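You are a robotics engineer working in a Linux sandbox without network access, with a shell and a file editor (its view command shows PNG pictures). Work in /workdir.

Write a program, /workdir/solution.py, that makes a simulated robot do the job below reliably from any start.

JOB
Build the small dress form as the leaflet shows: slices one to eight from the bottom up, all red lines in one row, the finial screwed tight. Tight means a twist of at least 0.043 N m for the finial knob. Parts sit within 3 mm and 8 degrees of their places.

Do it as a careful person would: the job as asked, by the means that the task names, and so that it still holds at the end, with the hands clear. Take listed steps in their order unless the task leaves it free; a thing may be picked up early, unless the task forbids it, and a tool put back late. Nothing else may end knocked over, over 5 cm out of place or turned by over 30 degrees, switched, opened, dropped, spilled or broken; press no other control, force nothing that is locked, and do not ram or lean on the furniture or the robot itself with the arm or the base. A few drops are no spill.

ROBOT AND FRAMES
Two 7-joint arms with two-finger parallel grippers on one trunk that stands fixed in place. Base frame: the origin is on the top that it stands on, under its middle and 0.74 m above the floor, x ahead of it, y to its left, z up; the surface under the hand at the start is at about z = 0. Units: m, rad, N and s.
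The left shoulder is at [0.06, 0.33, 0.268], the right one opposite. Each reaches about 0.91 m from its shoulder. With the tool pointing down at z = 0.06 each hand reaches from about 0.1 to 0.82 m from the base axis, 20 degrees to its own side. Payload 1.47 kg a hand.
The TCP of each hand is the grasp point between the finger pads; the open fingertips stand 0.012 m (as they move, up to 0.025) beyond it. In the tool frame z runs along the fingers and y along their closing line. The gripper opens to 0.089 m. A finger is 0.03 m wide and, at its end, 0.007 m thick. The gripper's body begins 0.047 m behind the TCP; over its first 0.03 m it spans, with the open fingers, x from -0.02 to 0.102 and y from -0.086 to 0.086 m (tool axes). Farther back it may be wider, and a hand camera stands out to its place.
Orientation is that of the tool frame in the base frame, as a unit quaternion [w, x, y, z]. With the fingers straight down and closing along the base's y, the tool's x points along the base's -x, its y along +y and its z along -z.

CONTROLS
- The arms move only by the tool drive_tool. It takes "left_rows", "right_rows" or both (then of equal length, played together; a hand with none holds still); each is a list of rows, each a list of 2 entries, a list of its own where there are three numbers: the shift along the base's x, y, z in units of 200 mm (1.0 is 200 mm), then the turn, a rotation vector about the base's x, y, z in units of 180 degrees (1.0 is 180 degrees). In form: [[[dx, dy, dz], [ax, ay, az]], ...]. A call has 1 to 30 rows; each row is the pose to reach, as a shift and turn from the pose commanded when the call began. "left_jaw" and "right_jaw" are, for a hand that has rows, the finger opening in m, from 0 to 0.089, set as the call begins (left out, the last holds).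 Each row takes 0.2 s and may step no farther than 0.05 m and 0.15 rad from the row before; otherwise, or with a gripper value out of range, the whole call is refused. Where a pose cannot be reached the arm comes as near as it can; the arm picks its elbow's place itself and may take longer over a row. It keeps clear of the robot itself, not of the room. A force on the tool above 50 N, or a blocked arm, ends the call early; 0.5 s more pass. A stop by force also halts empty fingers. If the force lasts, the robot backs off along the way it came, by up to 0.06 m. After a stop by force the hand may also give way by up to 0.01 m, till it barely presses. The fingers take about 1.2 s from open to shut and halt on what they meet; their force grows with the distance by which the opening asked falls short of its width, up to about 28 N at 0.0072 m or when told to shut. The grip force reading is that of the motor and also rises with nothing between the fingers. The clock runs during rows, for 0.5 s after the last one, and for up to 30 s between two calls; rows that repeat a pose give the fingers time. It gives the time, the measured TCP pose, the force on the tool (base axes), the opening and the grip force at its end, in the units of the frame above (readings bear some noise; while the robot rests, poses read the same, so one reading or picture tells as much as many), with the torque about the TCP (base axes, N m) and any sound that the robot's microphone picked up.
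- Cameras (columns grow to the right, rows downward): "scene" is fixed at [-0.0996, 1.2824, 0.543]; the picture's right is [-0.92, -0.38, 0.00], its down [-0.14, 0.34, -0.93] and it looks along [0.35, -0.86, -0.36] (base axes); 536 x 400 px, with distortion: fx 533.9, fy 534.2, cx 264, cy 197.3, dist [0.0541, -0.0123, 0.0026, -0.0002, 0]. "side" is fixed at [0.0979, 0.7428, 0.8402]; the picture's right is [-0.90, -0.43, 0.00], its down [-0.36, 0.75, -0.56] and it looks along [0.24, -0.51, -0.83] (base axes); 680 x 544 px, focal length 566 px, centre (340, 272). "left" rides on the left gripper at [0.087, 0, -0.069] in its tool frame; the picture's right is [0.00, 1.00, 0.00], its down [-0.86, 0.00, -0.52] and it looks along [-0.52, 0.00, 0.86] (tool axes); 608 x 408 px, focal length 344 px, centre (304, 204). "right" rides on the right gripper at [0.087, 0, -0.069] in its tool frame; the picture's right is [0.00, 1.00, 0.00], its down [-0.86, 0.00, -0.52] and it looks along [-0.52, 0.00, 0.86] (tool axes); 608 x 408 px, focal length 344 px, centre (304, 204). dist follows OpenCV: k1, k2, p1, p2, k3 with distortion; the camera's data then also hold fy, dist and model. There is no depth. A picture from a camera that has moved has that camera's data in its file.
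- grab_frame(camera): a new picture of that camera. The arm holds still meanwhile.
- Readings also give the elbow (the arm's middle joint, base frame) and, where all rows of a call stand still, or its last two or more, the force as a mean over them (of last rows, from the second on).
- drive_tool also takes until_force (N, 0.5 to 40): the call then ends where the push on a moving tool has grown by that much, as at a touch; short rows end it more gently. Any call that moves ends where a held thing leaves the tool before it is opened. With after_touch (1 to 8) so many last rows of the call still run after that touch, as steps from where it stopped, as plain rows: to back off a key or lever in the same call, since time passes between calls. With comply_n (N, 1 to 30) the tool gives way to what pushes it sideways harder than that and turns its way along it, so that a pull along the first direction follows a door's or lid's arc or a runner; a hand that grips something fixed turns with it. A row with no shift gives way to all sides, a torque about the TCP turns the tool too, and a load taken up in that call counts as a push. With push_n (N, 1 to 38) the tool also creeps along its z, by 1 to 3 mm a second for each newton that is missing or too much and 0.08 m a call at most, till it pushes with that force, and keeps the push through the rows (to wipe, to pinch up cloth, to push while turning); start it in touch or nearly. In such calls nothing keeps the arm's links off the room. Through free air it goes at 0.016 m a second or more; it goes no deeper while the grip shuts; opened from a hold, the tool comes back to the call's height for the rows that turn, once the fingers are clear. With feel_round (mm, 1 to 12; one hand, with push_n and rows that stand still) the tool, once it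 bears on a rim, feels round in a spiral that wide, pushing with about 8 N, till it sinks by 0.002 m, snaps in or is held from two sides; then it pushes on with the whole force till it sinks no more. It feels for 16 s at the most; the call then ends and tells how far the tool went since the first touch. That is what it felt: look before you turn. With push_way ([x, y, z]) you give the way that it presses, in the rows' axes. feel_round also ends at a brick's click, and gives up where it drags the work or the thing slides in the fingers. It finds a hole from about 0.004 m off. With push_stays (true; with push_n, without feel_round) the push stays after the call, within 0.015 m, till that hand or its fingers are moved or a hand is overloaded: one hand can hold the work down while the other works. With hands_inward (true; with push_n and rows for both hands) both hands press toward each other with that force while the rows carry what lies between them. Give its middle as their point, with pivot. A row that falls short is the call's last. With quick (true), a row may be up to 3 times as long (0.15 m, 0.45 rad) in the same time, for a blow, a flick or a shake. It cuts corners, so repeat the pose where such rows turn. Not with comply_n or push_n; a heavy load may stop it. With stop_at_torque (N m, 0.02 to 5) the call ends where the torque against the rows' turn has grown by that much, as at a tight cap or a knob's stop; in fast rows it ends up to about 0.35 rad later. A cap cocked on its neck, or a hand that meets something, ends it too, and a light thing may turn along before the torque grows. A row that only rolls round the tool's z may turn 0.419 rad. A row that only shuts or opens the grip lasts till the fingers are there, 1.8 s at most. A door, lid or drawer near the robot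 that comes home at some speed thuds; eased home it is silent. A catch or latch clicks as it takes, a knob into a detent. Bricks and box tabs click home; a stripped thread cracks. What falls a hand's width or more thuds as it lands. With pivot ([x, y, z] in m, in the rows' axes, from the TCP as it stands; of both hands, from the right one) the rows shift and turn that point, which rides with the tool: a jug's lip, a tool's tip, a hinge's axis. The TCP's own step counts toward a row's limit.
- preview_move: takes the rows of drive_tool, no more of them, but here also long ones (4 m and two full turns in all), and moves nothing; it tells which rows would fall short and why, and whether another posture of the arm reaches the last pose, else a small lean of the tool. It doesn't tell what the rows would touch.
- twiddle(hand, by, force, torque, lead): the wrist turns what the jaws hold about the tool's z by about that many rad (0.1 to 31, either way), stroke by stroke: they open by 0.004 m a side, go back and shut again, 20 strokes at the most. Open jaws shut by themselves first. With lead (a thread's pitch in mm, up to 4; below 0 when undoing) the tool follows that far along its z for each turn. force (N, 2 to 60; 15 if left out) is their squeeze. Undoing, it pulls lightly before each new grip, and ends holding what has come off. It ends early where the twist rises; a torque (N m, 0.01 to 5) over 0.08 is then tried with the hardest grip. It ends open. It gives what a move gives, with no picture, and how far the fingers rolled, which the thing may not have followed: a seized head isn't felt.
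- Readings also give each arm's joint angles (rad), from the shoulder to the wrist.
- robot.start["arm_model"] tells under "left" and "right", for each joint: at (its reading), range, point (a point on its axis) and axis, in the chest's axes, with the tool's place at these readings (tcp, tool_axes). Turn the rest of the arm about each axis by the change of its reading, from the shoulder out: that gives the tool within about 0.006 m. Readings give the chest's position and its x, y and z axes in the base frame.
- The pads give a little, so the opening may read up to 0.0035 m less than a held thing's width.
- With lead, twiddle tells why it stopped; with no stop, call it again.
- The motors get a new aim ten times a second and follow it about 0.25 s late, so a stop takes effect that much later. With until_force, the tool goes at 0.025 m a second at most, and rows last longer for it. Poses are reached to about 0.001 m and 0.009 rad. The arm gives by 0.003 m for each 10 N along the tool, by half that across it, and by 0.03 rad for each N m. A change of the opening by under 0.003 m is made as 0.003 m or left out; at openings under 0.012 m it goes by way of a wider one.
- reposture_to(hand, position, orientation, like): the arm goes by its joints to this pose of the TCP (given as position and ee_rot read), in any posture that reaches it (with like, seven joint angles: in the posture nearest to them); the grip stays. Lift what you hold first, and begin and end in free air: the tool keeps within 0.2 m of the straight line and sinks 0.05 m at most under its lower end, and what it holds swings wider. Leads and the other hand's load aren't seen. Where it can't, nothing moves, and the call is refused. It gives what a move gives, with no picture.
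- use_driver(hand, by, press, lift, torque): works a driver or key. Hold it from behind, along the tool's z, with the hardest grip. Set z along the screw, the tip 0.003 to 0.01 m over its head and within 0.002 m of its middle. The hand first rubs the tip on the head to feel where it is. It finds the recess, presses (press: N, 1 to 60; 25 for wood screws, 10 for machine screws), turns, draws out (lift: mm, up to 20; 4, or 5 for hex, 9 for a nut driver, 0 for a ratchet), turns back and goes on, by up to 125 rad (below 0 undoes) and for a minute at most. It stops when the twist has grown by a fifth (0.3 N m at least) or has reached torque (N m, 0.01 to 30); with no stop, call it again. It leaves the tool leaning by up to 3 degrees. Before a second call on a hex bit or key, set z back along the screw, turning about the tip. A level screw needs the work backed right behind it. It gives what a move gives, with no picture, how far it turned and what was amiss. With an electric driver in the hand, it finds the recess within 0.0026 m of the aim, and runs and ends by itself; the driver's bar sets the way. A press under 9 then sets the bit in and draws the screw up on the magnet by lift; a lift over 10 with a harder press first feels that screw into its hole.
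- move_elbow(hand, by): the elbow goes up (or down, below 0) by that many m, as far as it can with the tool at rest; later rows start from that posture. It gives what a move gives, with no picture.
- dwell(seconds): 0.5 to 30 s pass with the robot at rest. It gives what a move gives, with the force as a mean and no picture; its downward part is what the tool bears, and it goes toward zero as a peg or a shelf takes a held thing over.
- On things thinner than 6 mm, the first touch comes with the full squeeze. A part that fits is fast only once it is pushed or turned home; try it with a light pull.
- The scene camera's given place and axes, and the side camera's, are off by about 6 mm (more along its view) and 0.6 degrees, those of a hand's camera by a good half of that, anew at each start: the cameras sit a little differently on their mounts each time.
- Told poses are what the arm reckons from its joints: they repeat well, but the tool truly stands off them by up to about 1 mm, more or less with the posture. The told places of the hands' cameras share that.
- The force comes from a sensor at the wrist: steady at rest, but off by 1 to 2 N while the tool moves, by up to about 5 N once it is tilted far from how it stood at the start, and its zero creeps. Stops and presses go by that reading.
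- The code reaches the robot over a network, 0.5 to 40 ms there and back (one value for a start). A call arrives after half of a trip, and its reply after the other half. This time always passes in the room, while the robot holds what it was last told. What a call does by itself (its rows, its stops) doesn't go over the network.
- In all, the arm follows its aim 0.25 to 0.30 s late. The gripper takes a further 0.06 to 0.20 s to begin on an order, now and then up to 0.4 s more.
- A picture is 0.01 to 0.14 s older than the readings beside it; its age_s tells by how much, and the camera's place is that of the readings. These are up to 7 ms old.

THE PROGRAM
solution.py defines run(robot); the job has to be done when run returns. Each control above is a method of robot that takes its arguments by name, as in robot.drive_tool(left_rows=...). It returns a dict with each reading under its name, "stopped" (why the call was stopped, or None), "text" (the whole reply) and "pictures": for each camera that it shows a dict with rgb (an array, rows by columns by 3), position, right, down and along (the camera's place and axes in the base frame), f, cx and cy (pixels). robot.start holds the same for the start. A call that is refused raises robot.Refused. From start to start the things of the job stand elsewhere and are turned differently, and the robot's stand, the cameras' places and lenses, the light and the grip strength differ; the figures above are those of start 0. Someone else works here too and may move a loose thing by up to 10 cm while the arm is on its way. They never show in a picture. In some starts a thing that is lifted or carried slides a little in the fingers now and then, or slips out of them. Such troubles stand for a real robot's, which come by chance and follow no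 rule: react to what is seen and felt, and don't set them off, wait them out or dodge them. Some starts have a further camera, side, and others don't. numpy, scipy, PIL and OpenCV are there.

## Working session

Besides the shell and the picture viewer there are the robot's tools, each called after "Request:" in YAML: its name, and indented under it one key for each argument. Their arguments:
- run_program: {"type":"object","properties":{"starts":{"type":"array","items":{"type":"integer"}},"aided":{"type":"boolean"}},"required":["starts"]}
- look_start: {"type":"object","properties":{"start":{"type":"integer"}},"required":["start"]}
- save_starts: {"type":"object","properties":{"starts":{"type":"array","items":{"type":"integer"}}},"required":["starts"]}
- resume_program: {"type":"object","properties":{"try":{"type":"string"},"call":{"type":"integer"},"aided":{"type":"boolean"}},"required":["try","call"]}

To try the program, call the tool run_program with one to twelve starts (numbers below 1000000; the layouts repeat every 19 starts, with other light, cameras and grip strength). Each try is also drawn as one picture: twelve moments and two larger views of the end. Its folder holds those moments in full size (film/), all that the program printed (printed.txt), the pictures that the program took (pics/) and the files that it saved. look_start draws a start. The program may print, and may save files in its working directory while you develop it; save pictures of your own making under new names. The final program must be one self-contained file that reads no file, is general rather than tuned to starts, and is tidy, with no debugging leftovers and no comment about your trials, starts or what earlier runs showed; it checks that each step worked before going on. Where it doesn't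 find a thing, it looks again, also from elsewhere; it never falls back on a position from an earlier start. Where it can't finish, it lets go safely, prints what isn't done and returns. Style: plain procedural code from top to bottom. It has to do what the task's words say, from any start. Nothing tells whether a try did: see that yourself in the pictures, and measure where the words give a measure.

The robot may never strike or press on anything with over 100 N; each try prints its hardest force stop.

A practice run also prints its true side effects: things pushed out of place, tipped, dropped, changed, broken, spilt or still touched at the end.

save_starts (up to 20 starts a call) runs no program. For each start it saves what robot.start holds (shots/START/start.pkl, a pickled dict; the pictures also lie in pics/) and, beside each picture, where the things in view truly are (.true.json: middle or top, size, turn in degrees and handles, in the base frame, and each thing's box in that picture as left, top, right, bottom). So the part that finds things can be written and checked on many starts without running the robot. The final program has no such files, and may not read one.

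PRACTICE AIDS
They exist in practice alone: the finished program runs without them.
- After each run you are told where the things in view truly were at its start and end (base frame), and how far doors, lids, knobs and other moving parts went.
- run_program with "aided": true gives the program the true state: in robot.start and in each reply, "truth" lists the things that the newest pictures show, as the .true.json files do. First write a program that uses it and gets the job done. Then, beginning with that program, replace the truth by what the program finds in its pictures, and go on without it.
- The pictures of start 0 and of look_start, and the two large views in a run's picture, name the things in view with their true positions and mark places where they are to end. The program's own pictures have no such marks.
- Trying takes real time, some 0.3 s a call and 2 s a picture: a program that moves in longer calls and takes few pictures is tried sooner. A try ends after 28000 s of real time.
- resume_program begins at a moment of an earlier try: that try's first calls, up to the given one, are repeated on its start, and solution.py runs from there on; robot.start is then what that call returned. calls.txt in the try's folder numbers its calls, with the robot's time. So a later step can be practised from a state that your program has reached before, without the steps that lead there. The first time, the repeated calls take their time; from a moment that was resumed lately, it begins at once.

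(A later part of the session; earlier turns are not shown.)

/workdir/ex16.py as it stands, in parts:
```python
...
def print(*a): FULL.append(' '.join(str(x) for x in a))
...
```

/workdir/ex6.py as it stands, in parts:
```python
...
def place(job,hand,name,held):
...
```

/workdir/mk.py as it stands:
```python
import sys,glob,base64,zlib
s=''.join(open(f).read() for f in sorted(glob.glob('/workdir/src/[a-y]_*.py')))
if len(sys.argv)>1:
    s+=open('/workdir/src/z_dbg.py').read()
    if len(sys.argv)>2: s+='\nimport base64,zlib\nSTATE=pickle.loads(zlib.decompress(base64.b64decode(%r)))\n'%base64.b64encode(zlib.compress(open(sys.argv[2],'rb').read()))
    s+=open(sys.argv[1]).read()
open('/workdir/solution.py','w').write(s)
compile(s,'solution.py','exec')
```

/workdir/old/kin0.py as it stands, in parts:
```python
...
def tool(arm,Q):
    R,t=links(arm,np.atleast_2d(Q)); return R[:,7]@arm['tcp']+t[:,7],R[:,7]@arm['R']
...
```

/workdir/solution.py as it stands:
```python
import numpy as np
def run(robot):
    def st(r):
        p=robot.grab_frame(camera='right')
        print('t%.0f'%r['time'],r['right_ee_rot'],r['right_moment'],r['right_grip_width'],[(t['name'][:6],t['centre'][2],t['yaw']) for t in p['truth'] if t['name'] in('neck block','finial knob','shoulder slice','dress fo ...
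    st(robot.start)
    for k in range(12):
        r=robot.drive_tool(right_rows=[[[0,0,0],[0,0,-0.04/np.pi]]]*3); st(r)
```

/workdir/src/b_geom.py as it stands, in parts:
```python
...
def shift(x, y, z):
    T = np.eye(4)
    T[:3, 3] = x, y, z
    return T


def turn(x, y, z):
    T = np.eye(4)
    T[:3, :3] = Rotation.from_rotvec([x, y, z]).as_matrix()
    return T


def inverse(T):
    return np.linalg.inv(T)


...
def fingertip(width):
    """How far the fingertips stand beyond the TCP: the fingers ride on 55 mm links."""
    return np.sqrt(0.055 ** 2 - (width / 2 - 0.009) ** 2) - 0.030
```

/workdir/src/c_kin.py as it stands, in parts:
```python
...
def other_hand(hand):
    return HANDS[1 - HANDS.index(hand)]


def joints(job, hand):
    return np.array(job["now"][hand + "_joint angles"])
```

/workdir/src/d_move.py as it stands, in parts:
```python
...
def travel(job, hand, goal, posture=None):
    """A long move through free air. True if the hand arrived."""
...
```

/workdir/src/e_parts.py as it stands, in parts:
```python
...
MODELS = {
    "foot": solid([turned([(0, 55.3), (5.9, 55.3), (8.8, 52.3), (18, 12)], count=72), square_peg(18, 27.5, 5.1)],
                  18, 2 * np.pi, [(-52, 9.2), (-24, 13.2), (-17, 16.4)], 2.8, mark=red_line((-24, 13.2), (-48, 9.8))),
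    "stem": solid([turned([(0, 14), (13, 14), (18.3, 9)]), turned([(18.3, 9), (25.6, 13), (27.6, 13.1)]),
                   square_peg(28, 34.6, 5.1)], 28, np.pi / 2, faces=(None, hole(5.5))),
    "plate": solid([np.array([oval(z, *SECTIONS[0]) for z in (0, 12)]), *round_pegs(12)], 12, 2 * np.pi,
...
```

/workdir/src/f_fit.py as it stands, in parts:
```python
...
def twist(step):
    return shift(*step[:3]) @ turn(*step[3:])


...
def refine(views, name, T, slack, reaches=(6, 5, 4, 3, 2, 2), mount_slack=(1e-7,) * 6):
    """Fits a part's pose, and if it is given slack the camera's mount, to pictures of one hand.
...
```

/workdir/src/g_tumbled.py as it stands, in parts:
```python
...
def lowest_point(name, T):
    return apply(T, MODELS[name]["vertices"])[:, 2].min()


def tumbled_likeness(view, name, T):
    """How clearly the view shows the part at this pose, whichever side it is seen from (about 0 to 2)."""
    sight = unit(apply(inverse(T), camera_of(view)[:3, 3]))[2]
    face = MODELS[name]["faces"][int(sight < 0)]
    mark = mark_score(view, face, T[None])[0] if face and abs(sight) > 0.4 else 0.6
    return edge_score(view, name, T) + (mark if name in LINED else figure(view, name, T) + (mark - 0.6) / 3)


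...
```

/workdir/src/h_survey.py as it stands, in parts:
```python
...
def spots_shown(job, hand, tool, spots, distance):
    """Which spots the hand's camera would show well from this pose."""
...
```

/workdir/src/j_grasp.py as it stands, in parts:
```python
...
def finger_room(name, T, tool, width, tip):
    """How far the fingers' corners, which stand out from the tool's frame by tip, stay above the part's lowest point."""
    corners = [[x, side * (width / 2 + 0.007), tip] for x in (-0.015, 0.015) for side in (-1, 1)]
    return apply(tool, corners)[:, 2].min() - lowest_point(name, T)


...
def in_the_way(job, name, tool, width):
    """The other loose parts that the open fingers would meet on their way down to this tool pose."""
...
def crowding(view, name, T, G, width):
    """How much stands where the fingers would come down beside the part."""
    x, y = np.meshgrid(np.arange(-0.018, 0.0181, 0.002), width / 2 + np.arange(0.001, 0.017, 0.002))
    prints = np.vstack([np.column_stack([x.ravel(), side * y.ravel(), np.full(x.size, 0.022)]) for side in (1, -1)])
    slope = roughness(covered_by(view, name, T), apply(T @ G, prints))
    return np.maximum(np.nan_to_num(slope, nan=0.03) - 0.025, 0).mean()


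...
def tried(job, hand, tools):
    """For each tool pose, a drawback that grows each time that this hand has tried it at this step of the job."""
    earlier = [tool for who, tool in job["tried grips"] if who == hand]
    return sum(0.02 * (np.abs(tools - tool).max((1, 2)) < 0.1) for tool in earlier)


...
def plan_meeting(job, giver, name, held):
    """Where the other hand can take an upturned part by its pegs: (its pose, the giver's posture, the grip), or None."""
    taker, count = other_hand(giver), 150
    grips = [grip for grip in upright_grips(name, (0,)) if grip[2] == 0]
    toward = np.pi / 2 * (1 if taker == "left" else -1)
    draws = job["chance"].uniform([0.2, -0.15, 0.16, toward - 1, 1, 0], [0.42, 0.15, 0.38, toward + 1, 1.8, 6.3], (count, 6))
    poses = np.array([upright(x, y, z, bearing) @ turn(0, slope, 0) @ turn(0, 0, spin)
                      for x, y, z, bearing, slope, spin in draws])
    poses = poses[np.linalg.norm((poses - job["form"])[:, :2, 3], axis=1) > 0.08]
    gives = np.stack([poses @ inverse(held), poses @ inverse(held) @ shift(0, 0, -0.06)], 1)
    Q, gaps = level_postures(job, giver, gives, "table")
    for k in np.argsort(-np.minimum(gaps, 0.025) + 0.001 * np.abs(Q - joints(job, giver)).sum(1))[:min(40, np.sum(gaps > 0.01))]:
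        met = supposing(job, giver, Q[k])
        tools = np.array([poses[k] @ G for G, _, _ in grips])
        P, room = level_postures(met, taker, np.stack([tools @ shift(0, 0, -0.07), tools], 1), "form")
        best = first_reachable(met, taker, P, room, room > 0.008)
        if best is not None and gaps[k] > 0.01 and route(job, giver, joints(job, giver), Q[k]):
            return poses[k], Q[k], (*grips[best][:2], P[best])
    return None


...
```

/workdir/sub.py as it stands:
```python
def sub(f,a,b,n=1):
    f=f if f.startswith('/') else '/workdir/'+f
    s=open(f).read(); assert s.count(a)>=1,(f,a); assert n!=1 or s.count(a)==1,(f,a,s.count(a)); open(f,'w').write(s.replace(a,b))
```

```bash
cd /workdir; cat src/g_find.py src/g_tumbled.py src/h_survey.py
```

```text
# ---------------------------------------------------------------- recognising parts

def dark_spots(view, channel, size, z, sign=1):
    """Places at height z that look dark (with sign -1, light) in a colour channel over about this radius, by rank."""
    eye = camera_of(view)[:3, 3]
    scale = min(1.0, 4.5 * (eye[2] - z) / (size * view["f"]))
    weight = np.ones(view["rgb"].shape[:2], np.float32)
    for cover in finger_covers(view) + view["covers"]:
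        cv2.fillConvexPoly(weight, np.round(cover).astype(np.int32), 0.0)
    weight = cv2.erode(weight, np.ones((7, 7)))
    shade, weight = (cv2.GaussianBlur(cv2.resize(image, None, fx=scale, fy=scale, interpolation=cv2.INTER_AREA), (0, 0), 2.7)
                     for image in (sign * np.log(view["rgb"][..., channel] + 12) * weight, weight))
    xx, xy, yy = (cv2.Sobel(shade / (weight + 1e-4), cv2.CV_32F, 2 - k, k, scale=0.25) for k in range(3))
    depth = (xx + yy - np.hypot(xx - yy, 2 * xy)) * (weight > 0.6)
    rows, columns = np.nonzero((depth == cv2.dilate(depth, np.ones((7, 7)))) & (depth > 0.002))
    found = (np.column_stack([columns, rows])[np.argsort(-depth[rows, columns])] + 0.5) / scale - 0.5
    places = np.array([cast(view, pixel, z) for pixel in found]).reshape(-1, 3)
    length = np.linalg.norm(places - eye, axis=1)
    return places[(length < 0.55) & (eye[2] - z > 0.6 * length)]


def level_poses(places, yaws):
    poses = np.tile(np.eye(4), (len(places), len(yaws), 1, 1))
    poses[..., :3, :3] = Rotation.from_rotvec(np.outer(yaws, UP)).as_matrix()
    poses[..., :3, 3] = np.asarray(places)[:, None]
    return poses.reshape(-1, 4, 4)


def measure(views, name, T, reach, tilt=0.002):
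    """Fits a part that stands within reach of T to the views."""
    keyed = MODELS[name]["period"] > 0
    T = search(views[-1], name, T, reach, np.radians([0, -5, 5, -10, 10]) if keyed else [0])
    return refine(views, name, T, [0.003, 0.003, 0.003, tilt, tilt, 0.1 if keyed else 1e-5])[0]


def slice_guesses(view, names, place):
    """Names and poses of the slices whose digit may be the dark patch at this place."""
    poses = level_poses(place + np.mgrid[-3:4, -3:4, :1].reshape(3, -1).T * 0.0013, np.arange(36) * np.pi / 18)
    grid = MODELS[SLICES[0]]["mark"]
    shades, guesses = mark_shades(view, grid, poses @ shift(*-grid["anchor"])), []
    for name in names:
        mark = MODELS[name]["mark"]
        scores = shades @ mark["ink"]
        first = scores.argmax()
        second = np.argmax(scores * (poses[:, :3, 0] @ poses[first, :3, 0] < 0))
        guesses += [(scores[k], name, poses[k] @ shift(*-mark["anchor"])) for k in (first, second)]
    guesses.sort(key=lambda guess: -guess[0])
    return [(name, T) for score, name, T in guesses[:4] if score > max(0.7, guesses[0][0] - 0.15)]


def outline_guess(view, name, place):
    """The pose at which a dark part would best explain the dark patch at this place."""
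    model = MODELS[name]
    T = shift(*place - model["rise"] / 2 * UP)
    T = search(view, name, T, 0.3 * model["radius"] + 0.004, np.arange(12 if name == "plate" else 1) * np.pi / 12)
    if name == "stem":
        return search(view, name, T, 0.001, np.arange(6) * np.pi / 12)
    if model["period"]:
        yaws = np.arange(120) * np.pi / 60
        tries = T @ level_poses(np.zeros((1, 3)), yaws if name == "foot" else yaws[np.abs(np.sin(yaws)) < 0.2])
        return tries[mark_score(view, model["mark"], tries).argmax()]
    return T


def is_material(name, shade):
    """Whether the logarithm of a colour suits the black foot, the brass finial or the brown wooden parts."""
    reddish, yellowish = shade[:2] - shade[1:]
    return reddish < 0.2 if name == "foot" else reddish > 0.08 and (yellowish > 0.62) == (name == "finial")


def figure(view, name, T):
    """How cleanly a dark part's silhouette parts from its surroundings (0 to 1); 0 if the colour isn't the part's."""
    places = project(view, MODELS[name]["vertices"], T)
    low, high = places.min(0), places.max(0)
    grid = (low + high) / 2 + np.mgrid[-0.7:0.7:24j, -0.7:0.7:24j].reshape(2, -1).T * (high - low)
    grid = grid[in_sight(view, grid)]
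    pieces = [places[piece["index"]] for piece in MODELS[name]["pieces"]]
    depth = np.max([depth_inside(piece[hull_of(piece)], grid) for piece in pieces], 0) / (high - low).mean()
    colours = np.log(pixels(view["rgb"], grid) + 8)
    inside, outside = colours[depth > 0.02], colours[(depth < -0.02) & (depth > -0.15)]
    if min(len(inside), len(outside)) < 20:
        return 0.0
    own, around = np.median(inside, 0), np.median(outside, 0)
    if not is_material(name, own) or own[2] > around[2] - 0.1:
        return 0.0
    way = (np.eye(3) - 0.8 / 3) @ (own - around)
    between = way @ (own + around) / 2
    return max(0.0, np.mean(inside @ way > between) - np.mean(outside @ way > between))


def likeness(view, name, T):
    """How clearly the view shows this loose part at this pose: 1 to 2, or 0 if it doesn't."""
    signs = [mark_score(view, MODELS[name]["mark"], T[None])[0]] if MODELS[name]["mark"] else []
    if name not in SLICES and not (name == "plate" and signs[0] > 0.88):
        signs.insert(0, figure(view, name, T))
    edge = edge_score(view, name, T)
    if edge < 0.42 or signs[0] < 0.6 or signs[-1] < 0.45 or edge + np.mean(signs) < (1.25 if name == "stem" else 1.33):
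        return 0.0
    return edge + np.mean(signs) - 0.1 * (name == "stem")


def recognise(view, names, floor, allowed):
    """Sightings (likeness, name, pose, view) of upright parts at about this floor height, at places that are allowed."""
    guesses = []
    for group, channel, size, z, most in ((SLICES, 0, 0.005, 0.018, 24), (["plate"], 2, 0.03, 0.006, 5),
                                          (["stem", "neck block", "finial"], 2, 0.013, 0.01, 8), (["foot"], 2, 0.05, 0.009, 3)):
        wanted = [name for name in group if name in names]
        places = dark_spots(view, channel, size, floor + z) if wanted else np.zeros((0, 3))
        for place in places[allowed(places)][:most]:
            guesses += (slice_guesses(view, wanted, place) if group is SLICES else
                        [(name, outline_guess(view, name, place)) for name in wanted])
    sightings = []
    for name, T in guesses:
        if edge_score(view, name, search(view, name, T, 0.002, [0, -0.1, 0.1])) > 0.33:
            T = measure([view], name, T, 0.004)
            sightings.append((likeness(view, name, T), name, T, view))
    view.pop("maps", None)
    return [sighting for sighting in sightings if sighting[0] > 0]


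def roughness(view, points):
    """How steeply the picture changes at each point: small on bare wood or felt, nan where it is hidden."""
    shade = cv2.GaussianBlur(np.log(view["rgb"] + 20), (0, 0), 1.3)
    slope = np.hypot(*(cv2.Sobel(shade, cv2.CV_32F, dx, 1 - dx, scale=1 / 8) for dx in (1, 0))).max(2)
    places = project(view, points)
    seen = in_sight(view, places.reshape(-1, 2)).reshape(places.shape[:-1])
    return np.where(seen, pixels(slope, places), np.nan)


def covered_by(view, name, T):
    """The view with what this part hides left out."""
    places = project(view, MODELS[name]["vertices"], T)
    return {**view, "covers": [places[hull_of(places)]]}


# ---------------------------------------------------------------- recognising a part that has tumbled

def attitudes(step, spins):
    """Rotations that point a part's z every way, about step apart, each spun round z in so many ways."""
    rank, spin = np.mgrid[:int(4 * np.pi / step ** 2), :spins].reshape(2, -1)
    slope, bearing = np.arccos(1 - 2 * rank / rank.max()), 2.4 * rank
    return Rotation.from_euler("ZYZ", np.column_stack([bearing, slope, 2 * np.pi * spin / spins - bearing])).as_matrix()


def resting_poses(view, name, anchor, places, floor, turns):
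    """The part in each attitude on the floor, with its anchor where the view shows each of the places."""
    eye = camera_of(view)[:3, 3]
    rays = np.reshape(places, (-1, 1, 3)) - eye
    height = floor - (turns[:, 2] @ (MODELS[name]["vertices"] - anchor).T).min(1)
    poses = np.tile(np.eye(4), (len(rays), len(turns), 1, 1))
    poses[..., :3, :3] = turns
    poses[..., :3, 3] = eye + rays * (height[:, None] - eye[2]) / rays[..., 2:] - turns @ anchor
    return poses.reshape(-1, 4, 4)


def face_guesses(view, name, floor, allowed):
    """For each spot that may belong to a face of a slice or the plate, the poses that best explain it."""
    eye, turns, guesses = camera_of(view)[:3, 3], attitudes(0.25, 36), []
    for side, mark in zip((1, -1), MODELS[name]["faces"]):
        places, matches = dark_spots(view, 0, 0.005, floor + 0.02, -np.sign(mark["colour"][0])), []
        for place in places[allowed(places)][:24]:
            facing = turns[side * turns[:, :, 2] @ unit(eye - place) > 0.55]
            near = place + np.mgrid[-1:2, -1:2, :1].reshape(3, -1).T * 0.0013
            poses = resting_poses(view, name, mark["anchor"], near, floor + 0.003, facing)
            scores = mark_score(view, mark, poses).reshape(len(near), -1)
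            best = np.argsort(-scores.max(0))[:60]
            matches.append((scores.max(), poses[scores.argmax(0)[best] * len(facing) + best]))
        guesses += [poses for score, poses in sorted(matches, key=lambda match: -match[0])[:3] if score > 0.6]
    return guesses


def blob_guesses(view, name, floor, allowed):
    """For each patch that has the colour of a small round part, that part in all attitudes."""
    places, anchor = dark_spots(view, 2, 0.013, floor + 0.012), MODELS[name]["rise"] / 2 * UP
    disc = MODELS[name]["body"] * [0.6, 0.6, 0]
    return [resting_poses(view, name, anchor, place, floor, attitudes(0.28, 1)) for place in places[allowed(places)][:8]
            if is_material(name, np.log(np.median(pixels(view["rgb"], project(view, place + disc)), 0) + 8))]


def lowest_point(name, T):
    return apply(T, MODELS[name]["vertices"])[:, 2].min()


def tumbled_likeness(view, name, T):
    """How clearly the view shows the part at this pose, whichever side it is seen from (about 0 to 2)."""
    sight = unit(apply(inverse(T), camera_of(view)[:3, 3]))[2]
    face = MODELS[name]["faces"][int(sight < 0)]
    mark = mark_score(view, face, T[None])[0] if face and abs(sight) > 0.4 else 0.6
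    return edge_score(view, name, T) + (mark if name in LINED else figure(view, name, T) + (mark - 0.6) / 3)


def is_convincing(name, score):
    return score > (1.25 if name in LINED else 1.02)


def fit_freely(views, name, T):
    """Fits a part in any attitude to the views, from near T: (likeness, pose)."""
    fits = []
    for spin in (0, 0.52, 1.05) if name == "stem" else (0,):
        fit, _ = refine(views, name, T @ turn(0, 0, spin), [0.008] * 3 + [0.2, 0.2, 0.2 if MODELS[name]["period"] else 1e-5],
                        (8, 7, 6, 5, 4, 3, 2, 2))
        fits.append((np.mean([tumbled_likeness(view, name, fit) for view in views]) * (lowest_point(name, fit) > -0.003), fit))
    return best_of(fits)


def tumbled_guesses(views, name, floor, allowed):
    """For each place at which the first view seems to show the part, the best (likeness, pose) over all views."""
    guesses = []
    for poses in (face_guesses if name in LINED else blob_guesses)(views[0], name, floor, allowed):
        found = [[best_shift(view, name, T, 0.004 if name in LINED else 0.01) for view in views] for T in poses]
        scores = np.array([np.mean([score for score, _ in shifted]) for shifted in found])
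        starts = []
        for k in np.argsort(-scores)[:np.sum(scores > max(0.25, 0.7 * scores.max()))]:
            if len(starts) < (8 if MODELS[name]["period"] else 40) and all(np.linalg.norm(rotvec(inverse(T) @ poses[k])) > 0.45 for T in starts):
                starts.append(np.mean([T for _, T in found[k]], 0))
        guesses += [best_of([fit_freely(views, name, T) for T in starts])] if starts else []
    return sorted(guesses, key=lambda guess: -guess[0])


def likeliest_pose(views, name, guess):
    """The pose, in any attitude and near the guess, that best explains some close views: (likeness, pose)."""
    place, floor = middle_of(name, guess), max(lowest_point(name, guess), 0.0)
    fits = [fit_freely(views, name, search(views[0], name, guess, 0.006))]
    for k in range(len(views)):
        fits += tumbled_guesses(views[k:] + views[:k], name, floor, lambda places: np.hypot(*(places - place)[:, :2].T) < 0.035)
    return best_of(fits)


def is_tumbled(name, T):
    return tilt_of(T) > (1.9 if name in LINED else 0.6)


def settled(name, T):
    """A measured pose made exact: flat if the part stands on the table or a tray, with y level if it has rolled."""
    x, y, _ = apply(T, MODELS[name]["rise"] * UP)
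    floor = TRAY * (T[2, 3] > TRAY / 2)
    if tilt_of(T) < (0.04 if name in LINED else 0.17):
        return upright(x, y, floor if abs(T[2, 3] - floor) < 0.004 else T[2, 3], yaw_of(T))
    return T @ turn(0, 0, np.arctan2(-T[2, 1], -T[2, 0])) if is_tumbled(name, T) and name not in LINED else T


# ---------------------------------------------------------------- looking round

def fixed_balls(job):
    """What stands on the table and may hide a part: the arms' columns, the camera stand and the form."""
    columns = [arm["balls"][arm["link"] == 0] for arm in job["arm"].values()]
    return np.vstack([*columns, pedestal_balls()[:20], form_balls(job)])


def on_open_table(job, places):
    """Which places lie on the table, clear of the robot, the leaflet and the form."""
    aside, ahead = places[:, 1] - job["room"]["middle"], job["room"]["leaflet"] - places[:, 0]
    free = ball_gaps(places[:, None], 0.012, fixed_balls(job)) > 0
    return free & (places[:, 0] > -0.05) & (ahead > np.where(np.abs(aside) < 0.25, -0.01, -0.15)) & (aside > -0.68)


def anywhere(job):
    """A test that allows all places on the table, those by the form too."""
    return lambda places: on_open_table({**job, "form": None}, places)


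def table_spots(job, x, y, reach_x, reach_y):
    """A grid of places round (x, y) at which a part might stand."""
    spots = np.mgrid[x - reach_x:x + reach_x:0.025, y - reach_y:y + reach_y:0.025, 0.02:0.021].reshape(3, -1).T
    return spots[on_open_table(job, spots)]


def spots_shown(job, hand, tool, spots, distance):
    """Which spots the hand's camera would show well from this pose."""
    view = {**job["lens"][hand], "tool": tool, "mount": job["mount"][hand], "jaw": jaw_of(job, hand), "covers": []}
    eye, balls = camera_of(view)[:3, 3], fixed_balls(job)
    rays = spots - eye
    length = np.linalg.norm(rays, axis=1)
    shown = in_sight(view, project(view, spots), 0.035 * view["f"] / distance)
    shown &= (length < 1.25 * distance) & (rays[:, 2] < -0.72 * length)
    along = np.clip(unit(rays) @ (balls[:, :3] - eye).T, 0, length[:, None] - 0.02)
    passing = np.linalg.norm(eye + along[..., None] * unit(rays)[:, None] - balls[:, :3], axis=2)
    return shown & np.all(passing > np.minimum(balls[:, 3] + 0.01, cdist(spots, balls[:, :3]) - 0.005), axis=1)


def views_over(job, hand, spots, distance):
    """Moves the hand from one vantage to the next till its camera has shown the spots, and yields each view."""
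    rng, tools = job["chance"], []
    for spot in spots[rng.integers(0, len(spots), 120)] if len(spots) else ():
        inward = job["arm"][hand]["point"][0] - spot
        tool = pointing_down(*spot, np.arctan2(inward[1], inward[0]) + rng.uniform(-1.9, 1.9), rng.uniform(-0.3, 0.3))
        camera = tool @ job["mount"][hand]
        tools.append(shift(*(spot - apply(camera, [0, -0.12 * distance, distance]))) @ tool)
    if not tools:
        return
    Q, gaps = postures(job, hand, np.array(tools)[:, None])
    tools, Q = np.array(tools)[gaps > 0.015], Q[gaps > 0.015]
    shown = np.array([spots_shown(job, hand, tool, spots, distance) for tool in tools]).reshape(len(tools), len(spots))
    while shown.sum(1).max(initial=0) > min(2, len(spots) // 4):
        best = np.argmax(shown.sum(1) / (4 + np.abs(Q - joints(job, hand)).max(1)))
        if travel(job, hand, tools[best], Q[best]):
            yield look(job, hand)
            shown[:, shown[best]] = False
        shown[best] = False


def hands_near(job, y):
    return HANDS if y > job["room"]["middle"] else HANDS[::-1]


def views_round(job, T, height=0.0, distance=0.27):
    """Yields views of the table at some height: round the pose T if there is one, then all over."""
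    middle = job["room"]["middle"]
    areas = [] if T is None else [(hand, T[0, 3], T[1, 3], 0.125, 0.125) for hand in hands_near(job, T[1, 3])]
    for reach_x, reach_y in ((0.26, 0.22), (0.36, 0.34)):
        areas += [(hand, 0.26, middle + side * reach_y, reach_x, reach_y) for hand, side in (("right", -1), ("left", 1))]
    for hand, *area in areas:
        park(job, other_hand(hand))
        yield from views_over(job, hand, table_spots(job, *area) + height * UP, distance)


def loose_parts(job):
    return ORDER[ORDER.index(job["top"]) + 1:]


def seat_of(job, name):
    return job["form"] @ shift(0, 0, SEATS[name])


def whereabouts(job):
    """The likeliest pose of each loose part that has been seen, and the view of it. No two share a place."""
    found = {}
    for _, name, T, view in sorted(job["sightings"], key=lambda sighting: -sighting[0]):
        if name not in found and all(np.linalg.norm((T - other)[:2, 3]) > 0.018 for other, _ in found.values()):
            found[name] = T, view
    return found


def forget(job, name):
    job["sightings"] = [sighting for sighting in job["sightings"] if sighting[1] != name]


def remember(job, name, T, view):
    """Notes a part's pose as surer than all earlier sightings."""
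    forget(job, name)
    job["sightings"].append((2.0 + job["now"]["time"], name, T, view))


def note_parts(job, view):
    job["sightings"] += recognise(view, loose_parts(job), 0.003, lambda places: on_open_table(job, places))


def survey(job):
    """Looks over the table till all loose parts have been seen."""
    for view in views_round(job, None):
        note_parts(job, view)
        if set(loose_parts(job)) <= set(whereabouts(job)):
            break


def close_views(job, place):
    """Up to three views of a place from close by and from different sides, the steepest first."""
    tools = np.array([pointing_down(*place, yaw, lean) @ shift(-0.02, 0, -back)
                      for yaw in np.arange(12) * np.pi / 6 for lean in (0.3, 0, -0.3) for back in (0.11, 0.17, 0.24)])
    views = []
    for hand in hands_near(job, place[1]):
        if len(views) < 2:
            park(job, other_hand(hand))
            set_jaw(job, hand, 0.02)
            Q, gaps = postures(job, hand, tools[:, None])
            eyes = (tools @ job["mount"][hand])[:, :3, 3] - place
            merit = unit(eyes)[:, 2] - 3 * np.linalg.norm(eyes, axis=1) - 0.01 * np.abs(Q - joints(job, hand)).max(1)
            for k in np.argsort(-merit):
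                novel = all(unit(eyes[k]) @ unit(camera_of(view)[:3, 3] - place) < 0.84 for view in views)
                if len(views) < 3 and novel and gaps[k] > 0.005 and spots_shown(job, hand, tools[k], place[None], 0.3)[0] \
                        and travel(job, hand, tools[k], Q[k]):
                    views.append(look(job, hand))
    return views


def examine(job, name, guess):
    """Looks closely where a part seems to be, and notes it if it is there, whichever way up. True if it is."""
    views = close_views(job, middle_of(name, guess))
    if len(views) < 2:
        return False
    score, T = likeliest_pose(views, name, guess)
    seated = sits_right(job, name, T) and min(edge_score(view, name, T) for view in views) > 0.42
    if not (is_convincing(name, score) or seated) or is_taken(job, name, T):
        return False
    remember(job, name, settled(name, T), views[0])
    return True


def is_taken(job, name, T):
    """Whether another part is known to be where this one would be."""
    others = [middle_of(other, pose) for other, (pose, _) in whereabouts(job).items() if other != name]
    others += [middle_of(other, seat_of(job, other)) for other in ORDER[:ORDER.index(job["top"]) + 1]]
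    return cdist([middle_of(name, T)], others).min() < 0.011


def find_part(job, name, last):
    """Looks for a part that is missing: round its last place, all over the table and on the form. True if found."""
    seat, examined = seat_of(job, name), []
    if last is not None and np.linalg.norm((last - seat)[:2, 3]) < 0.06 and examine(job, name, seat):
        return True
    for view in views_round(job, last):
        note_parts(job, view)
        guesses = [T for other, (T, _) in whereabouts(job).items() if other == name]
        guesses += [T for score, T in tumbled_guesses([view], name, 0.003, anywhere(job)) if is_convincing(name, score)]
        forget(job, name)
        for T in guesses:
            place = middle_of(name, T)
            if not is_taken(job, name, T) and all(np.linalg.norm(place - other) > 0.02 for other in examined):
                examined.append(place)
                if examine(job, name, T):
                    return True
    return examine(job, name, seat)


def find_form(job):
    """Looks for the foot, or for the highest slice on it. True if found."""
    name = "foot" if SEATS[job["top"]] < SEATS["slice 1"] else min(job["top"], "slice 8", key=ORDER.index)
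    start = shift(0.3, 0.06, 0) if job["form"] is None else job["form"]
    for view in views_round(job, start, SEATS[name], 0.36 - 0.6 * SEATS[name]):
        found = recognise(view, [name], SEATS[name], anywhere(job))
        if found:
            T = best_of(found)[2]
            job["form"] = upright(T[0, 3], T[1, 3], 0, yaw_of(T))
            return True
    return False
```

```bash
cd /workdir; awk 'length>120 {print FILENAME":"FNR": "$0}' src/[a-y]_*.py; python3 mk.py; python3 - <<'E'
import ast,collections
src=open('/workdir/solution.py').read(); t=ast.parse(src)
loads=collections.Counter(n.id for n in ast.walk(t) if isinstance(n,ast.Name) and isinstance(n.ctx,ast.Load))
for n in t.body:
    names=[n.name] if isinstance(n,ast.FunctionDef) else [x.id for x in n.targets if isinstance(x,ast.Name)] if isinstance(n,ast.Assign) else []
    for x in names:
        if not loads[x]: print('unused',x)
for f in t.body:
    if isinstance(f,ast.FunctionDef):
        L={n.id for n in ast.walk(f) if isinstance(n,ast.Name) and isinstance(n.ctx,ast.Load)}
        S={n.id for n in ast.walk(f) if isinstance(n,ast.Name) and isinstance(n.ctx,ast.Store)}|{a.arg for a in f.args.args}
        u=S-L-{'_'}
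        if u: print(f.name,'unused locals',u)
import builtins
top={n.name for n in t.body if isinstance(n,ast.FunctionDef)}|{x.id for n in t.body if isinstance(n,ast.Assign) for x in ast.walk(n) if isinstance(x,ast.Name)}|{'np','cv2','product','cdist','Rotation'}|set(dir(builtins))
for f in t.body:
    if isinstance(f,ast.FunctionDef):
        S={n.id for n in ast.walk(f) if isinstance(n,ast.Name) and isinstance(n.ctx,ast.Store)}|{n.arg for n in ast.walk(f) if isinstance(n,ast.arg)}|{n.name for n in ast.walk(f) if isinstance(n,ast.ExceptHandler)}
        L={n.id for n in ast.walk(f) if isinstance(n,ast.Name) and isinstance(n.ctx,ast.Load)}
        if L-S-top: print(f.name,'undefined',L-S-top)
        sh=S&{n.name for n in t.body if isinstance(n,ast.FunctionDef)}
        if sh: print(f.name,'shadows',sh)
E
```

```text
src/d_move.py:102:     goals = [shift(0, 0, up) @ T @ shift(0, 0, -back) for T in ends for up in (0, 0.05, 0.1, 0.16) for back in (0, 0.06)]
src/e_parts.py:86:             "faces": faces, "body": pieces[0].reshape(-1, 3) / 1000, "radius": np.hypot(*vertices[:, :2].T).max() / 1000}
src/f_fit.py:133:         xx, xy, yy = (cv2.transform(a * b, np.ones((1, 3))) for a, b in ((across, across), (across, down), (down, down)))
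src/f_fit.py:198:             moved = {**view, "mount": view["mount"] @ twist(state[6:12]), "tool": view["tool"] @ twist(state[index[12:]])}
src/g_find.py:13:     shade, weight = (cv2.GaussianBlur(cv2.resize(image, None, fx=scale, fy=scale, interpolation=cv2.INTER_AREA), (0, 0), 2.7)
src/g_find.py:105:     """Sightings (likeness, name, pose, view) of upright parts at about this floor height, at places that are allowed."""
src/g_find.py:108:                                           (["stem", "neck block", "finial"], 2, 0.013, 0.01, 8), (["foot"], 2, 0.05, 0.009, 3)):
src/g_tumbled.py:67:         fit, _ = refine(views, name, T @ turn(0, 0, spin), [0.008] * 3 + [0.2, 0.2, 0.2 if MODELS[name]["period"] else 1e-5],
src/g_tumbled.py:69:         fits.append((np.mean([tumbled_likeness(view, name, fit) for view in views]) * (lowest_point(name, fit) > -0.003), fit))
src/g_tumbled.py:81:             if len(starts) < (8 if MODELS[name]["period"] else 40) and all(np.linalg.norm(rotvec(inverse(T) @ poses[k])) > 0.45 for T in starts):
src/g_tumbled.py:92:         fits += tumbled_guesses(views[k:] + views[:k], name, floor, lambda places: np.hypot(*(places - place)[:, :2].T) < 0.035)
src/h_survey.py:72:         areas += [(hand, 0.26, middle + side * reach_y, reach_x, reach_y) for hand, side in (("right", -1), ("left", 1))]
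src/h_survey.py:131:                 if len(views) < 3 and novel and gaps[k] > 0.005 and spots_shown(job, hand, tools[k], place[None], 0.3)[0] \
src/j_grasp.py:27:     """How far the fingers' corners, which stand out from the tool's frame by tip, stay above the part's lowest point."""
src/j_grasp.py:38:         if tool[2, 2] < -0.57 and tool[2, 0] > -0.53 and finger_room(name, pose, tool, width, fingertip(width)) > 0.0005:
src/j_grasp.py:112:         strokes = [seat_stroke(name, seat_of(job, name) @ spin, inverse(G)) for G in served for spin in seat_turns(name)]
src/j_grasp.py:115:         drawbacks = drawbacks + [1.5 * crowding(view, name, T, G, width) + 0.03 * len(in_the_way(job, name, T @ G, width))
src/j_grasp.py:202:     handy = np.all(away[:, :4] > [0.22, 0.22, 0.16, 0.15], axis=1) & (away[:, 0] < 0.55) & (aside < 0.37) & (aside > -0.48) \
src/j_grasp.py:252:     """Where the other hand can take an upturned part by its pegs: (its pose, the giver's posture, the grip), or None."""
src/j_grasp.py:256:     draws = job["chance"].uniform([0.2, -0.15, 0.16, toward - 1, 1, 0], [0.42, 0.15, 0.38, toward + 1, 1.8, 6.3], (count, 6))
src/j_grasp.py:262:     for k in np.argsort(-np.minimum(gaps, 0.025) + 0.001 * np.abs(Q - joints(job, giver)).sum(1))[:min(40, np.sum(gaps > 0.01))]:
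src/l_screw.py:9:     return [(pointing_down(0, y, z, yaw + skew, rise - np.pi / 2) @ shift(0, 0, -0.006), width, drawback + 0.06 * abs(skew))
src/l_screw.py:17:     strokes = [[shift(0, 0, 0.06) @ tool, *(tool @ turn(0, 0, roll) for roll in (0, 1.05, 2.1, 3.15))] for tool in tools]
src/l_screw.py:29:         merit = np.minimum(gaps, 0.025) - drawbacks - 0.001 * np.abs(Q - joints(job, hand)).sum(1) - tried(job, hand, tools)
unused run
```

```bash
cd /workdir; python3 - <<'E'
from sub import sub
sub('src/d_move.py','''@ T @ shift(0, 0, -back) for T in ends for up in (0, 0.05, 0.1, 0.16) for back in (0, 0.06)]''','''@ T @ shift(0, 0, -back)
             for T in ends for up in (0, 0.05, 0.1, 0.16) for back in (0, 0.06)]''')
sub('src/e_parts.py','''            "faces": faces, "body": pieces[0].reshape(-1, 3) / 1000, "radius"''','''            "faces": faces, "body": pieces[0].reshape(-1, 3) / 1000,
            "radius"''')
sub('src/f_fit.py','''np.ones((1, 3))) for a, b in ((across''','''np.ones((1, 3)))
                      for a, b in ((across''')
sub('src/f_fit.py','''twist(state[6:12]), "tool": view''','''twist(state[6:12]),
                     "tool": view''')
sub('src/g_find.py','''    shade, weight = (cv2.GaussianBlur(cv2.resize(image, None, fx=scale, fy=scale, interpolation=cv2.INTER_AREA), (0, 0), 2.7)
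                     for image in (sign * np.log(view["rgb"][..., channel] + 12) * weight, weight))
''','''    shrunk = [cv2.resize(image, None, fx=scale, fy=scale, interpolation=cv2.INTER_AREA)
              for image in (sign * np.log(view["rgb"][..., channel] + 12) * weight, weight)]
    shade, weight = (cv2.GaussianBlur(image, (0, 0), 2.7) for image in shrunk)
''')
sub('src/g_find.py','at about this floor height, at places that are allowed.','at about this floor height and at allowed places.')
sub('src/g_find.py','''0.01, 8), (["foot"]''','''0.01, 8),
                                          (["foot"]''')
sub('src/g_tumbled.py','''    fits = []
    for spin in (0, 0.52, 1.05) if name == "stem" else (0,):
        fit, _ = refine(views, name, T @ turn(0, 0, spin), [0.008] * 3 + [0.2, 0.2, 0.2 if MODELS[name]["period"] else 1e-5],
                        (8, 7, 6, 5, 4, 3, 2, 2))
        fits.append((np.mean([tumbled_likeness(view, name, fit) for view in views]) * (lowest_point(name, fit) > -0.003), fit))
''','''    fits, slack = [], [0.008, 0.008, 0.008, 0.2, 0.2, 0.2 if MODELS[name]["period"] else 1e-5]
    for spin in (0, 0.52, 1.05) if name == "stem" else (0,):
        fit, _ = refine(views, name, T @ turn(0, 0, spin), slack, (8, 7, 6, 5, 4, 3, 2, 2))
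        score = np.mean([tumbled_likeness(view, name, fit) for view in views])
        fits.append((score if lowest_point(name, fit) > -0.003 else 0.0, fit))
''')
sub('src/g_tumbled.py','''        starts = []
''','''        starts, most = [], 8 if MODELS[name]["period"] else 40
''')
sub('src/g_tumbled.py','''len(starts) < (8 if MODELS[name]["period"] else 40) and''','''len(starts) < most and''')
sub('src/g_tumbled.py','''name, floor, lambda places: np.hypot''','''name, floor,
                                lambda places: np.hypot''')
sub('src/h_survey.py','''reach_x, reach_y) for hand, side in (("right", -1), ("left", 1))]''','''reach_x, reach_y) for hand, side in zip(HANDS[::-1], (-1, 1))]''')
sub('src/h_survey.py','''gaps[k] > 0.005 and spots_shown(job, hand, tools[k], place[None], 0.3)[0] \\
                        and travel(job, hand, tools[k], Q[k]):''','''gaps[k] > 0.005 \\
                        and spots_shown(job, hand, tools[k], place[None], 0.3)[0] and travel(job, hand, tools[k], Q[k]):''')
sub('src/j_grasp.py',"How far the fingers' corners, which stand out from the tool's frame by tip, stay above the part's lowest point.","How far the fingers' corners, at z = tip in the tool's frame, stay above the part's lowest point.")
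sub('src/j_grasp.py','''        if tool[2, 2] < -0.57 and tool[2, 0] > -0.53 and finger_room(name, pose, tool, width, fingertip(width)) > 0.0005:''','''        steep = tool[2, 2] < -0.57 and tool[2, 0] > -0.53
        if steep and finger_room(name, pose, tool, width, fingertip(width)) > 0.0005:''')
sub('src/j_grasp.py','''@ spin, inverse(G)) for G in served''','''@ spin, inverse(G))
                   for G in served''')
sub('src/j_grasp.py','''[1.5 * crowding(view, name, T, G, width) + 0.03 * len(in_the_way(job, name, T @ G, width))
                                 for G, width, _ in grips]''','''[1.5 * crowding(view, name, T, G, width)
                                 + 0.03 * len(in_the_way(job, name, T @ G, width)) for G, width, _ in grips]''')
sub('src/j_grasp.py','''(away[:, 0] < 0.55) & (aside < 0.37) & (aside > -0.48) \\
        & ((spots[:, 0] < room["leaflet"] - 0.05) | (np.abs(aside) > 0.33)) & (spots[:, 0] < room["leaflet"] + 0.08)''','''(away[:, 0] < 0.55)
    handy &= (aside < 0.37) & (aside > -0.48) & (spots[:, 0] < room["leaflet"] + 0.08)
    handy &= (spots[:, 0] < room["leaflet"] - 0.05) | (np.abs(aside) > 0.33)''')
sub('src/j_grasp.py',"Where the other hand can take an upturned part by its pegs: (its pose, the giver's posture, the grip), or None.","Where the other hand can take an upturned part by its pegs: (its pose, giver's posture, grip), or None.")
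sub('src/j_grasp.py','''    taker, count = other_hand(giver), 150
''','''    taker = other_hand(giver)
''')
sub('src/j_grasp.py','''    draws = job["chance"].uniform([0.2, -0.15, 0.16, toward - 1, 1, 0], [0.42, 0.15, 0.38, toward + 1, 1.8, 6.3], (count, 6))
''','''    low, high = [0.2, -0.15, 0.16, toward - 1, 1, 0], [0.42, 0.15, 0.38, toward + 1, 1.8, 6.3]
''')
sub('src/j_grasp.py','''spin in draws])''','''spin in job["chance"].uniform(low, high, (150, 6))])''')
sub('src/j_grasp.py','''    for k in np.argsort(-np.minimum(gaps, 0.025) + 0.001 * np.abs(Q - joints(job, giver)).sum(1))[:min(40, np.sum(gaps > 0.01))]:''','''    merit = np.minimum(gaps, 0.025) - 0.001 * np.abs(Q - joints(job, giver)).sum(1)
    for k in np.argsort(-merit)[:min(40, np.sum(gaps > 0.01))]:''')
sub('src/l_screw.py','''shift(0, 0, -0.006), width, drawback + 0.06 * abs(skew))''','''shift(0, 0, -0.006),
             width, drawback + 0.06 * abs(skew))''')
sub('src/l_screw.py','''[[shift(0, 0, 0.06) @ tool, *(tool @ turn(0, 0, roll) for roll in (0, 1.05, 2.1, 3.15))] for tool in tools]''','''[[shift(0, 0, 0.06) @ tool, *(tool @ turn(0, 0, 1.05 * k) for k in range(4))] for tool in tools]''')
sub('src/l_screw.py','''        merit = np.minimum(gaps, 0.025) - drawbacks - 0.001 * np.abs(Q - joints(job, hand)).sum(1) - tried(job, hand, tools)
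''','''        effort = 0.001 * np.abs(Q - joints(job, hand)).sum(1)
        merit = np.minimum(gaps, 0.025) - drawbacks - effort - tried(job, hand, tools)
''')
E
awk 'length>120 {print FILENAME":"FNR": "$0}' src/[a-y]_*.py; python3 mk.py ex11.py
```

```text
(no output)
```

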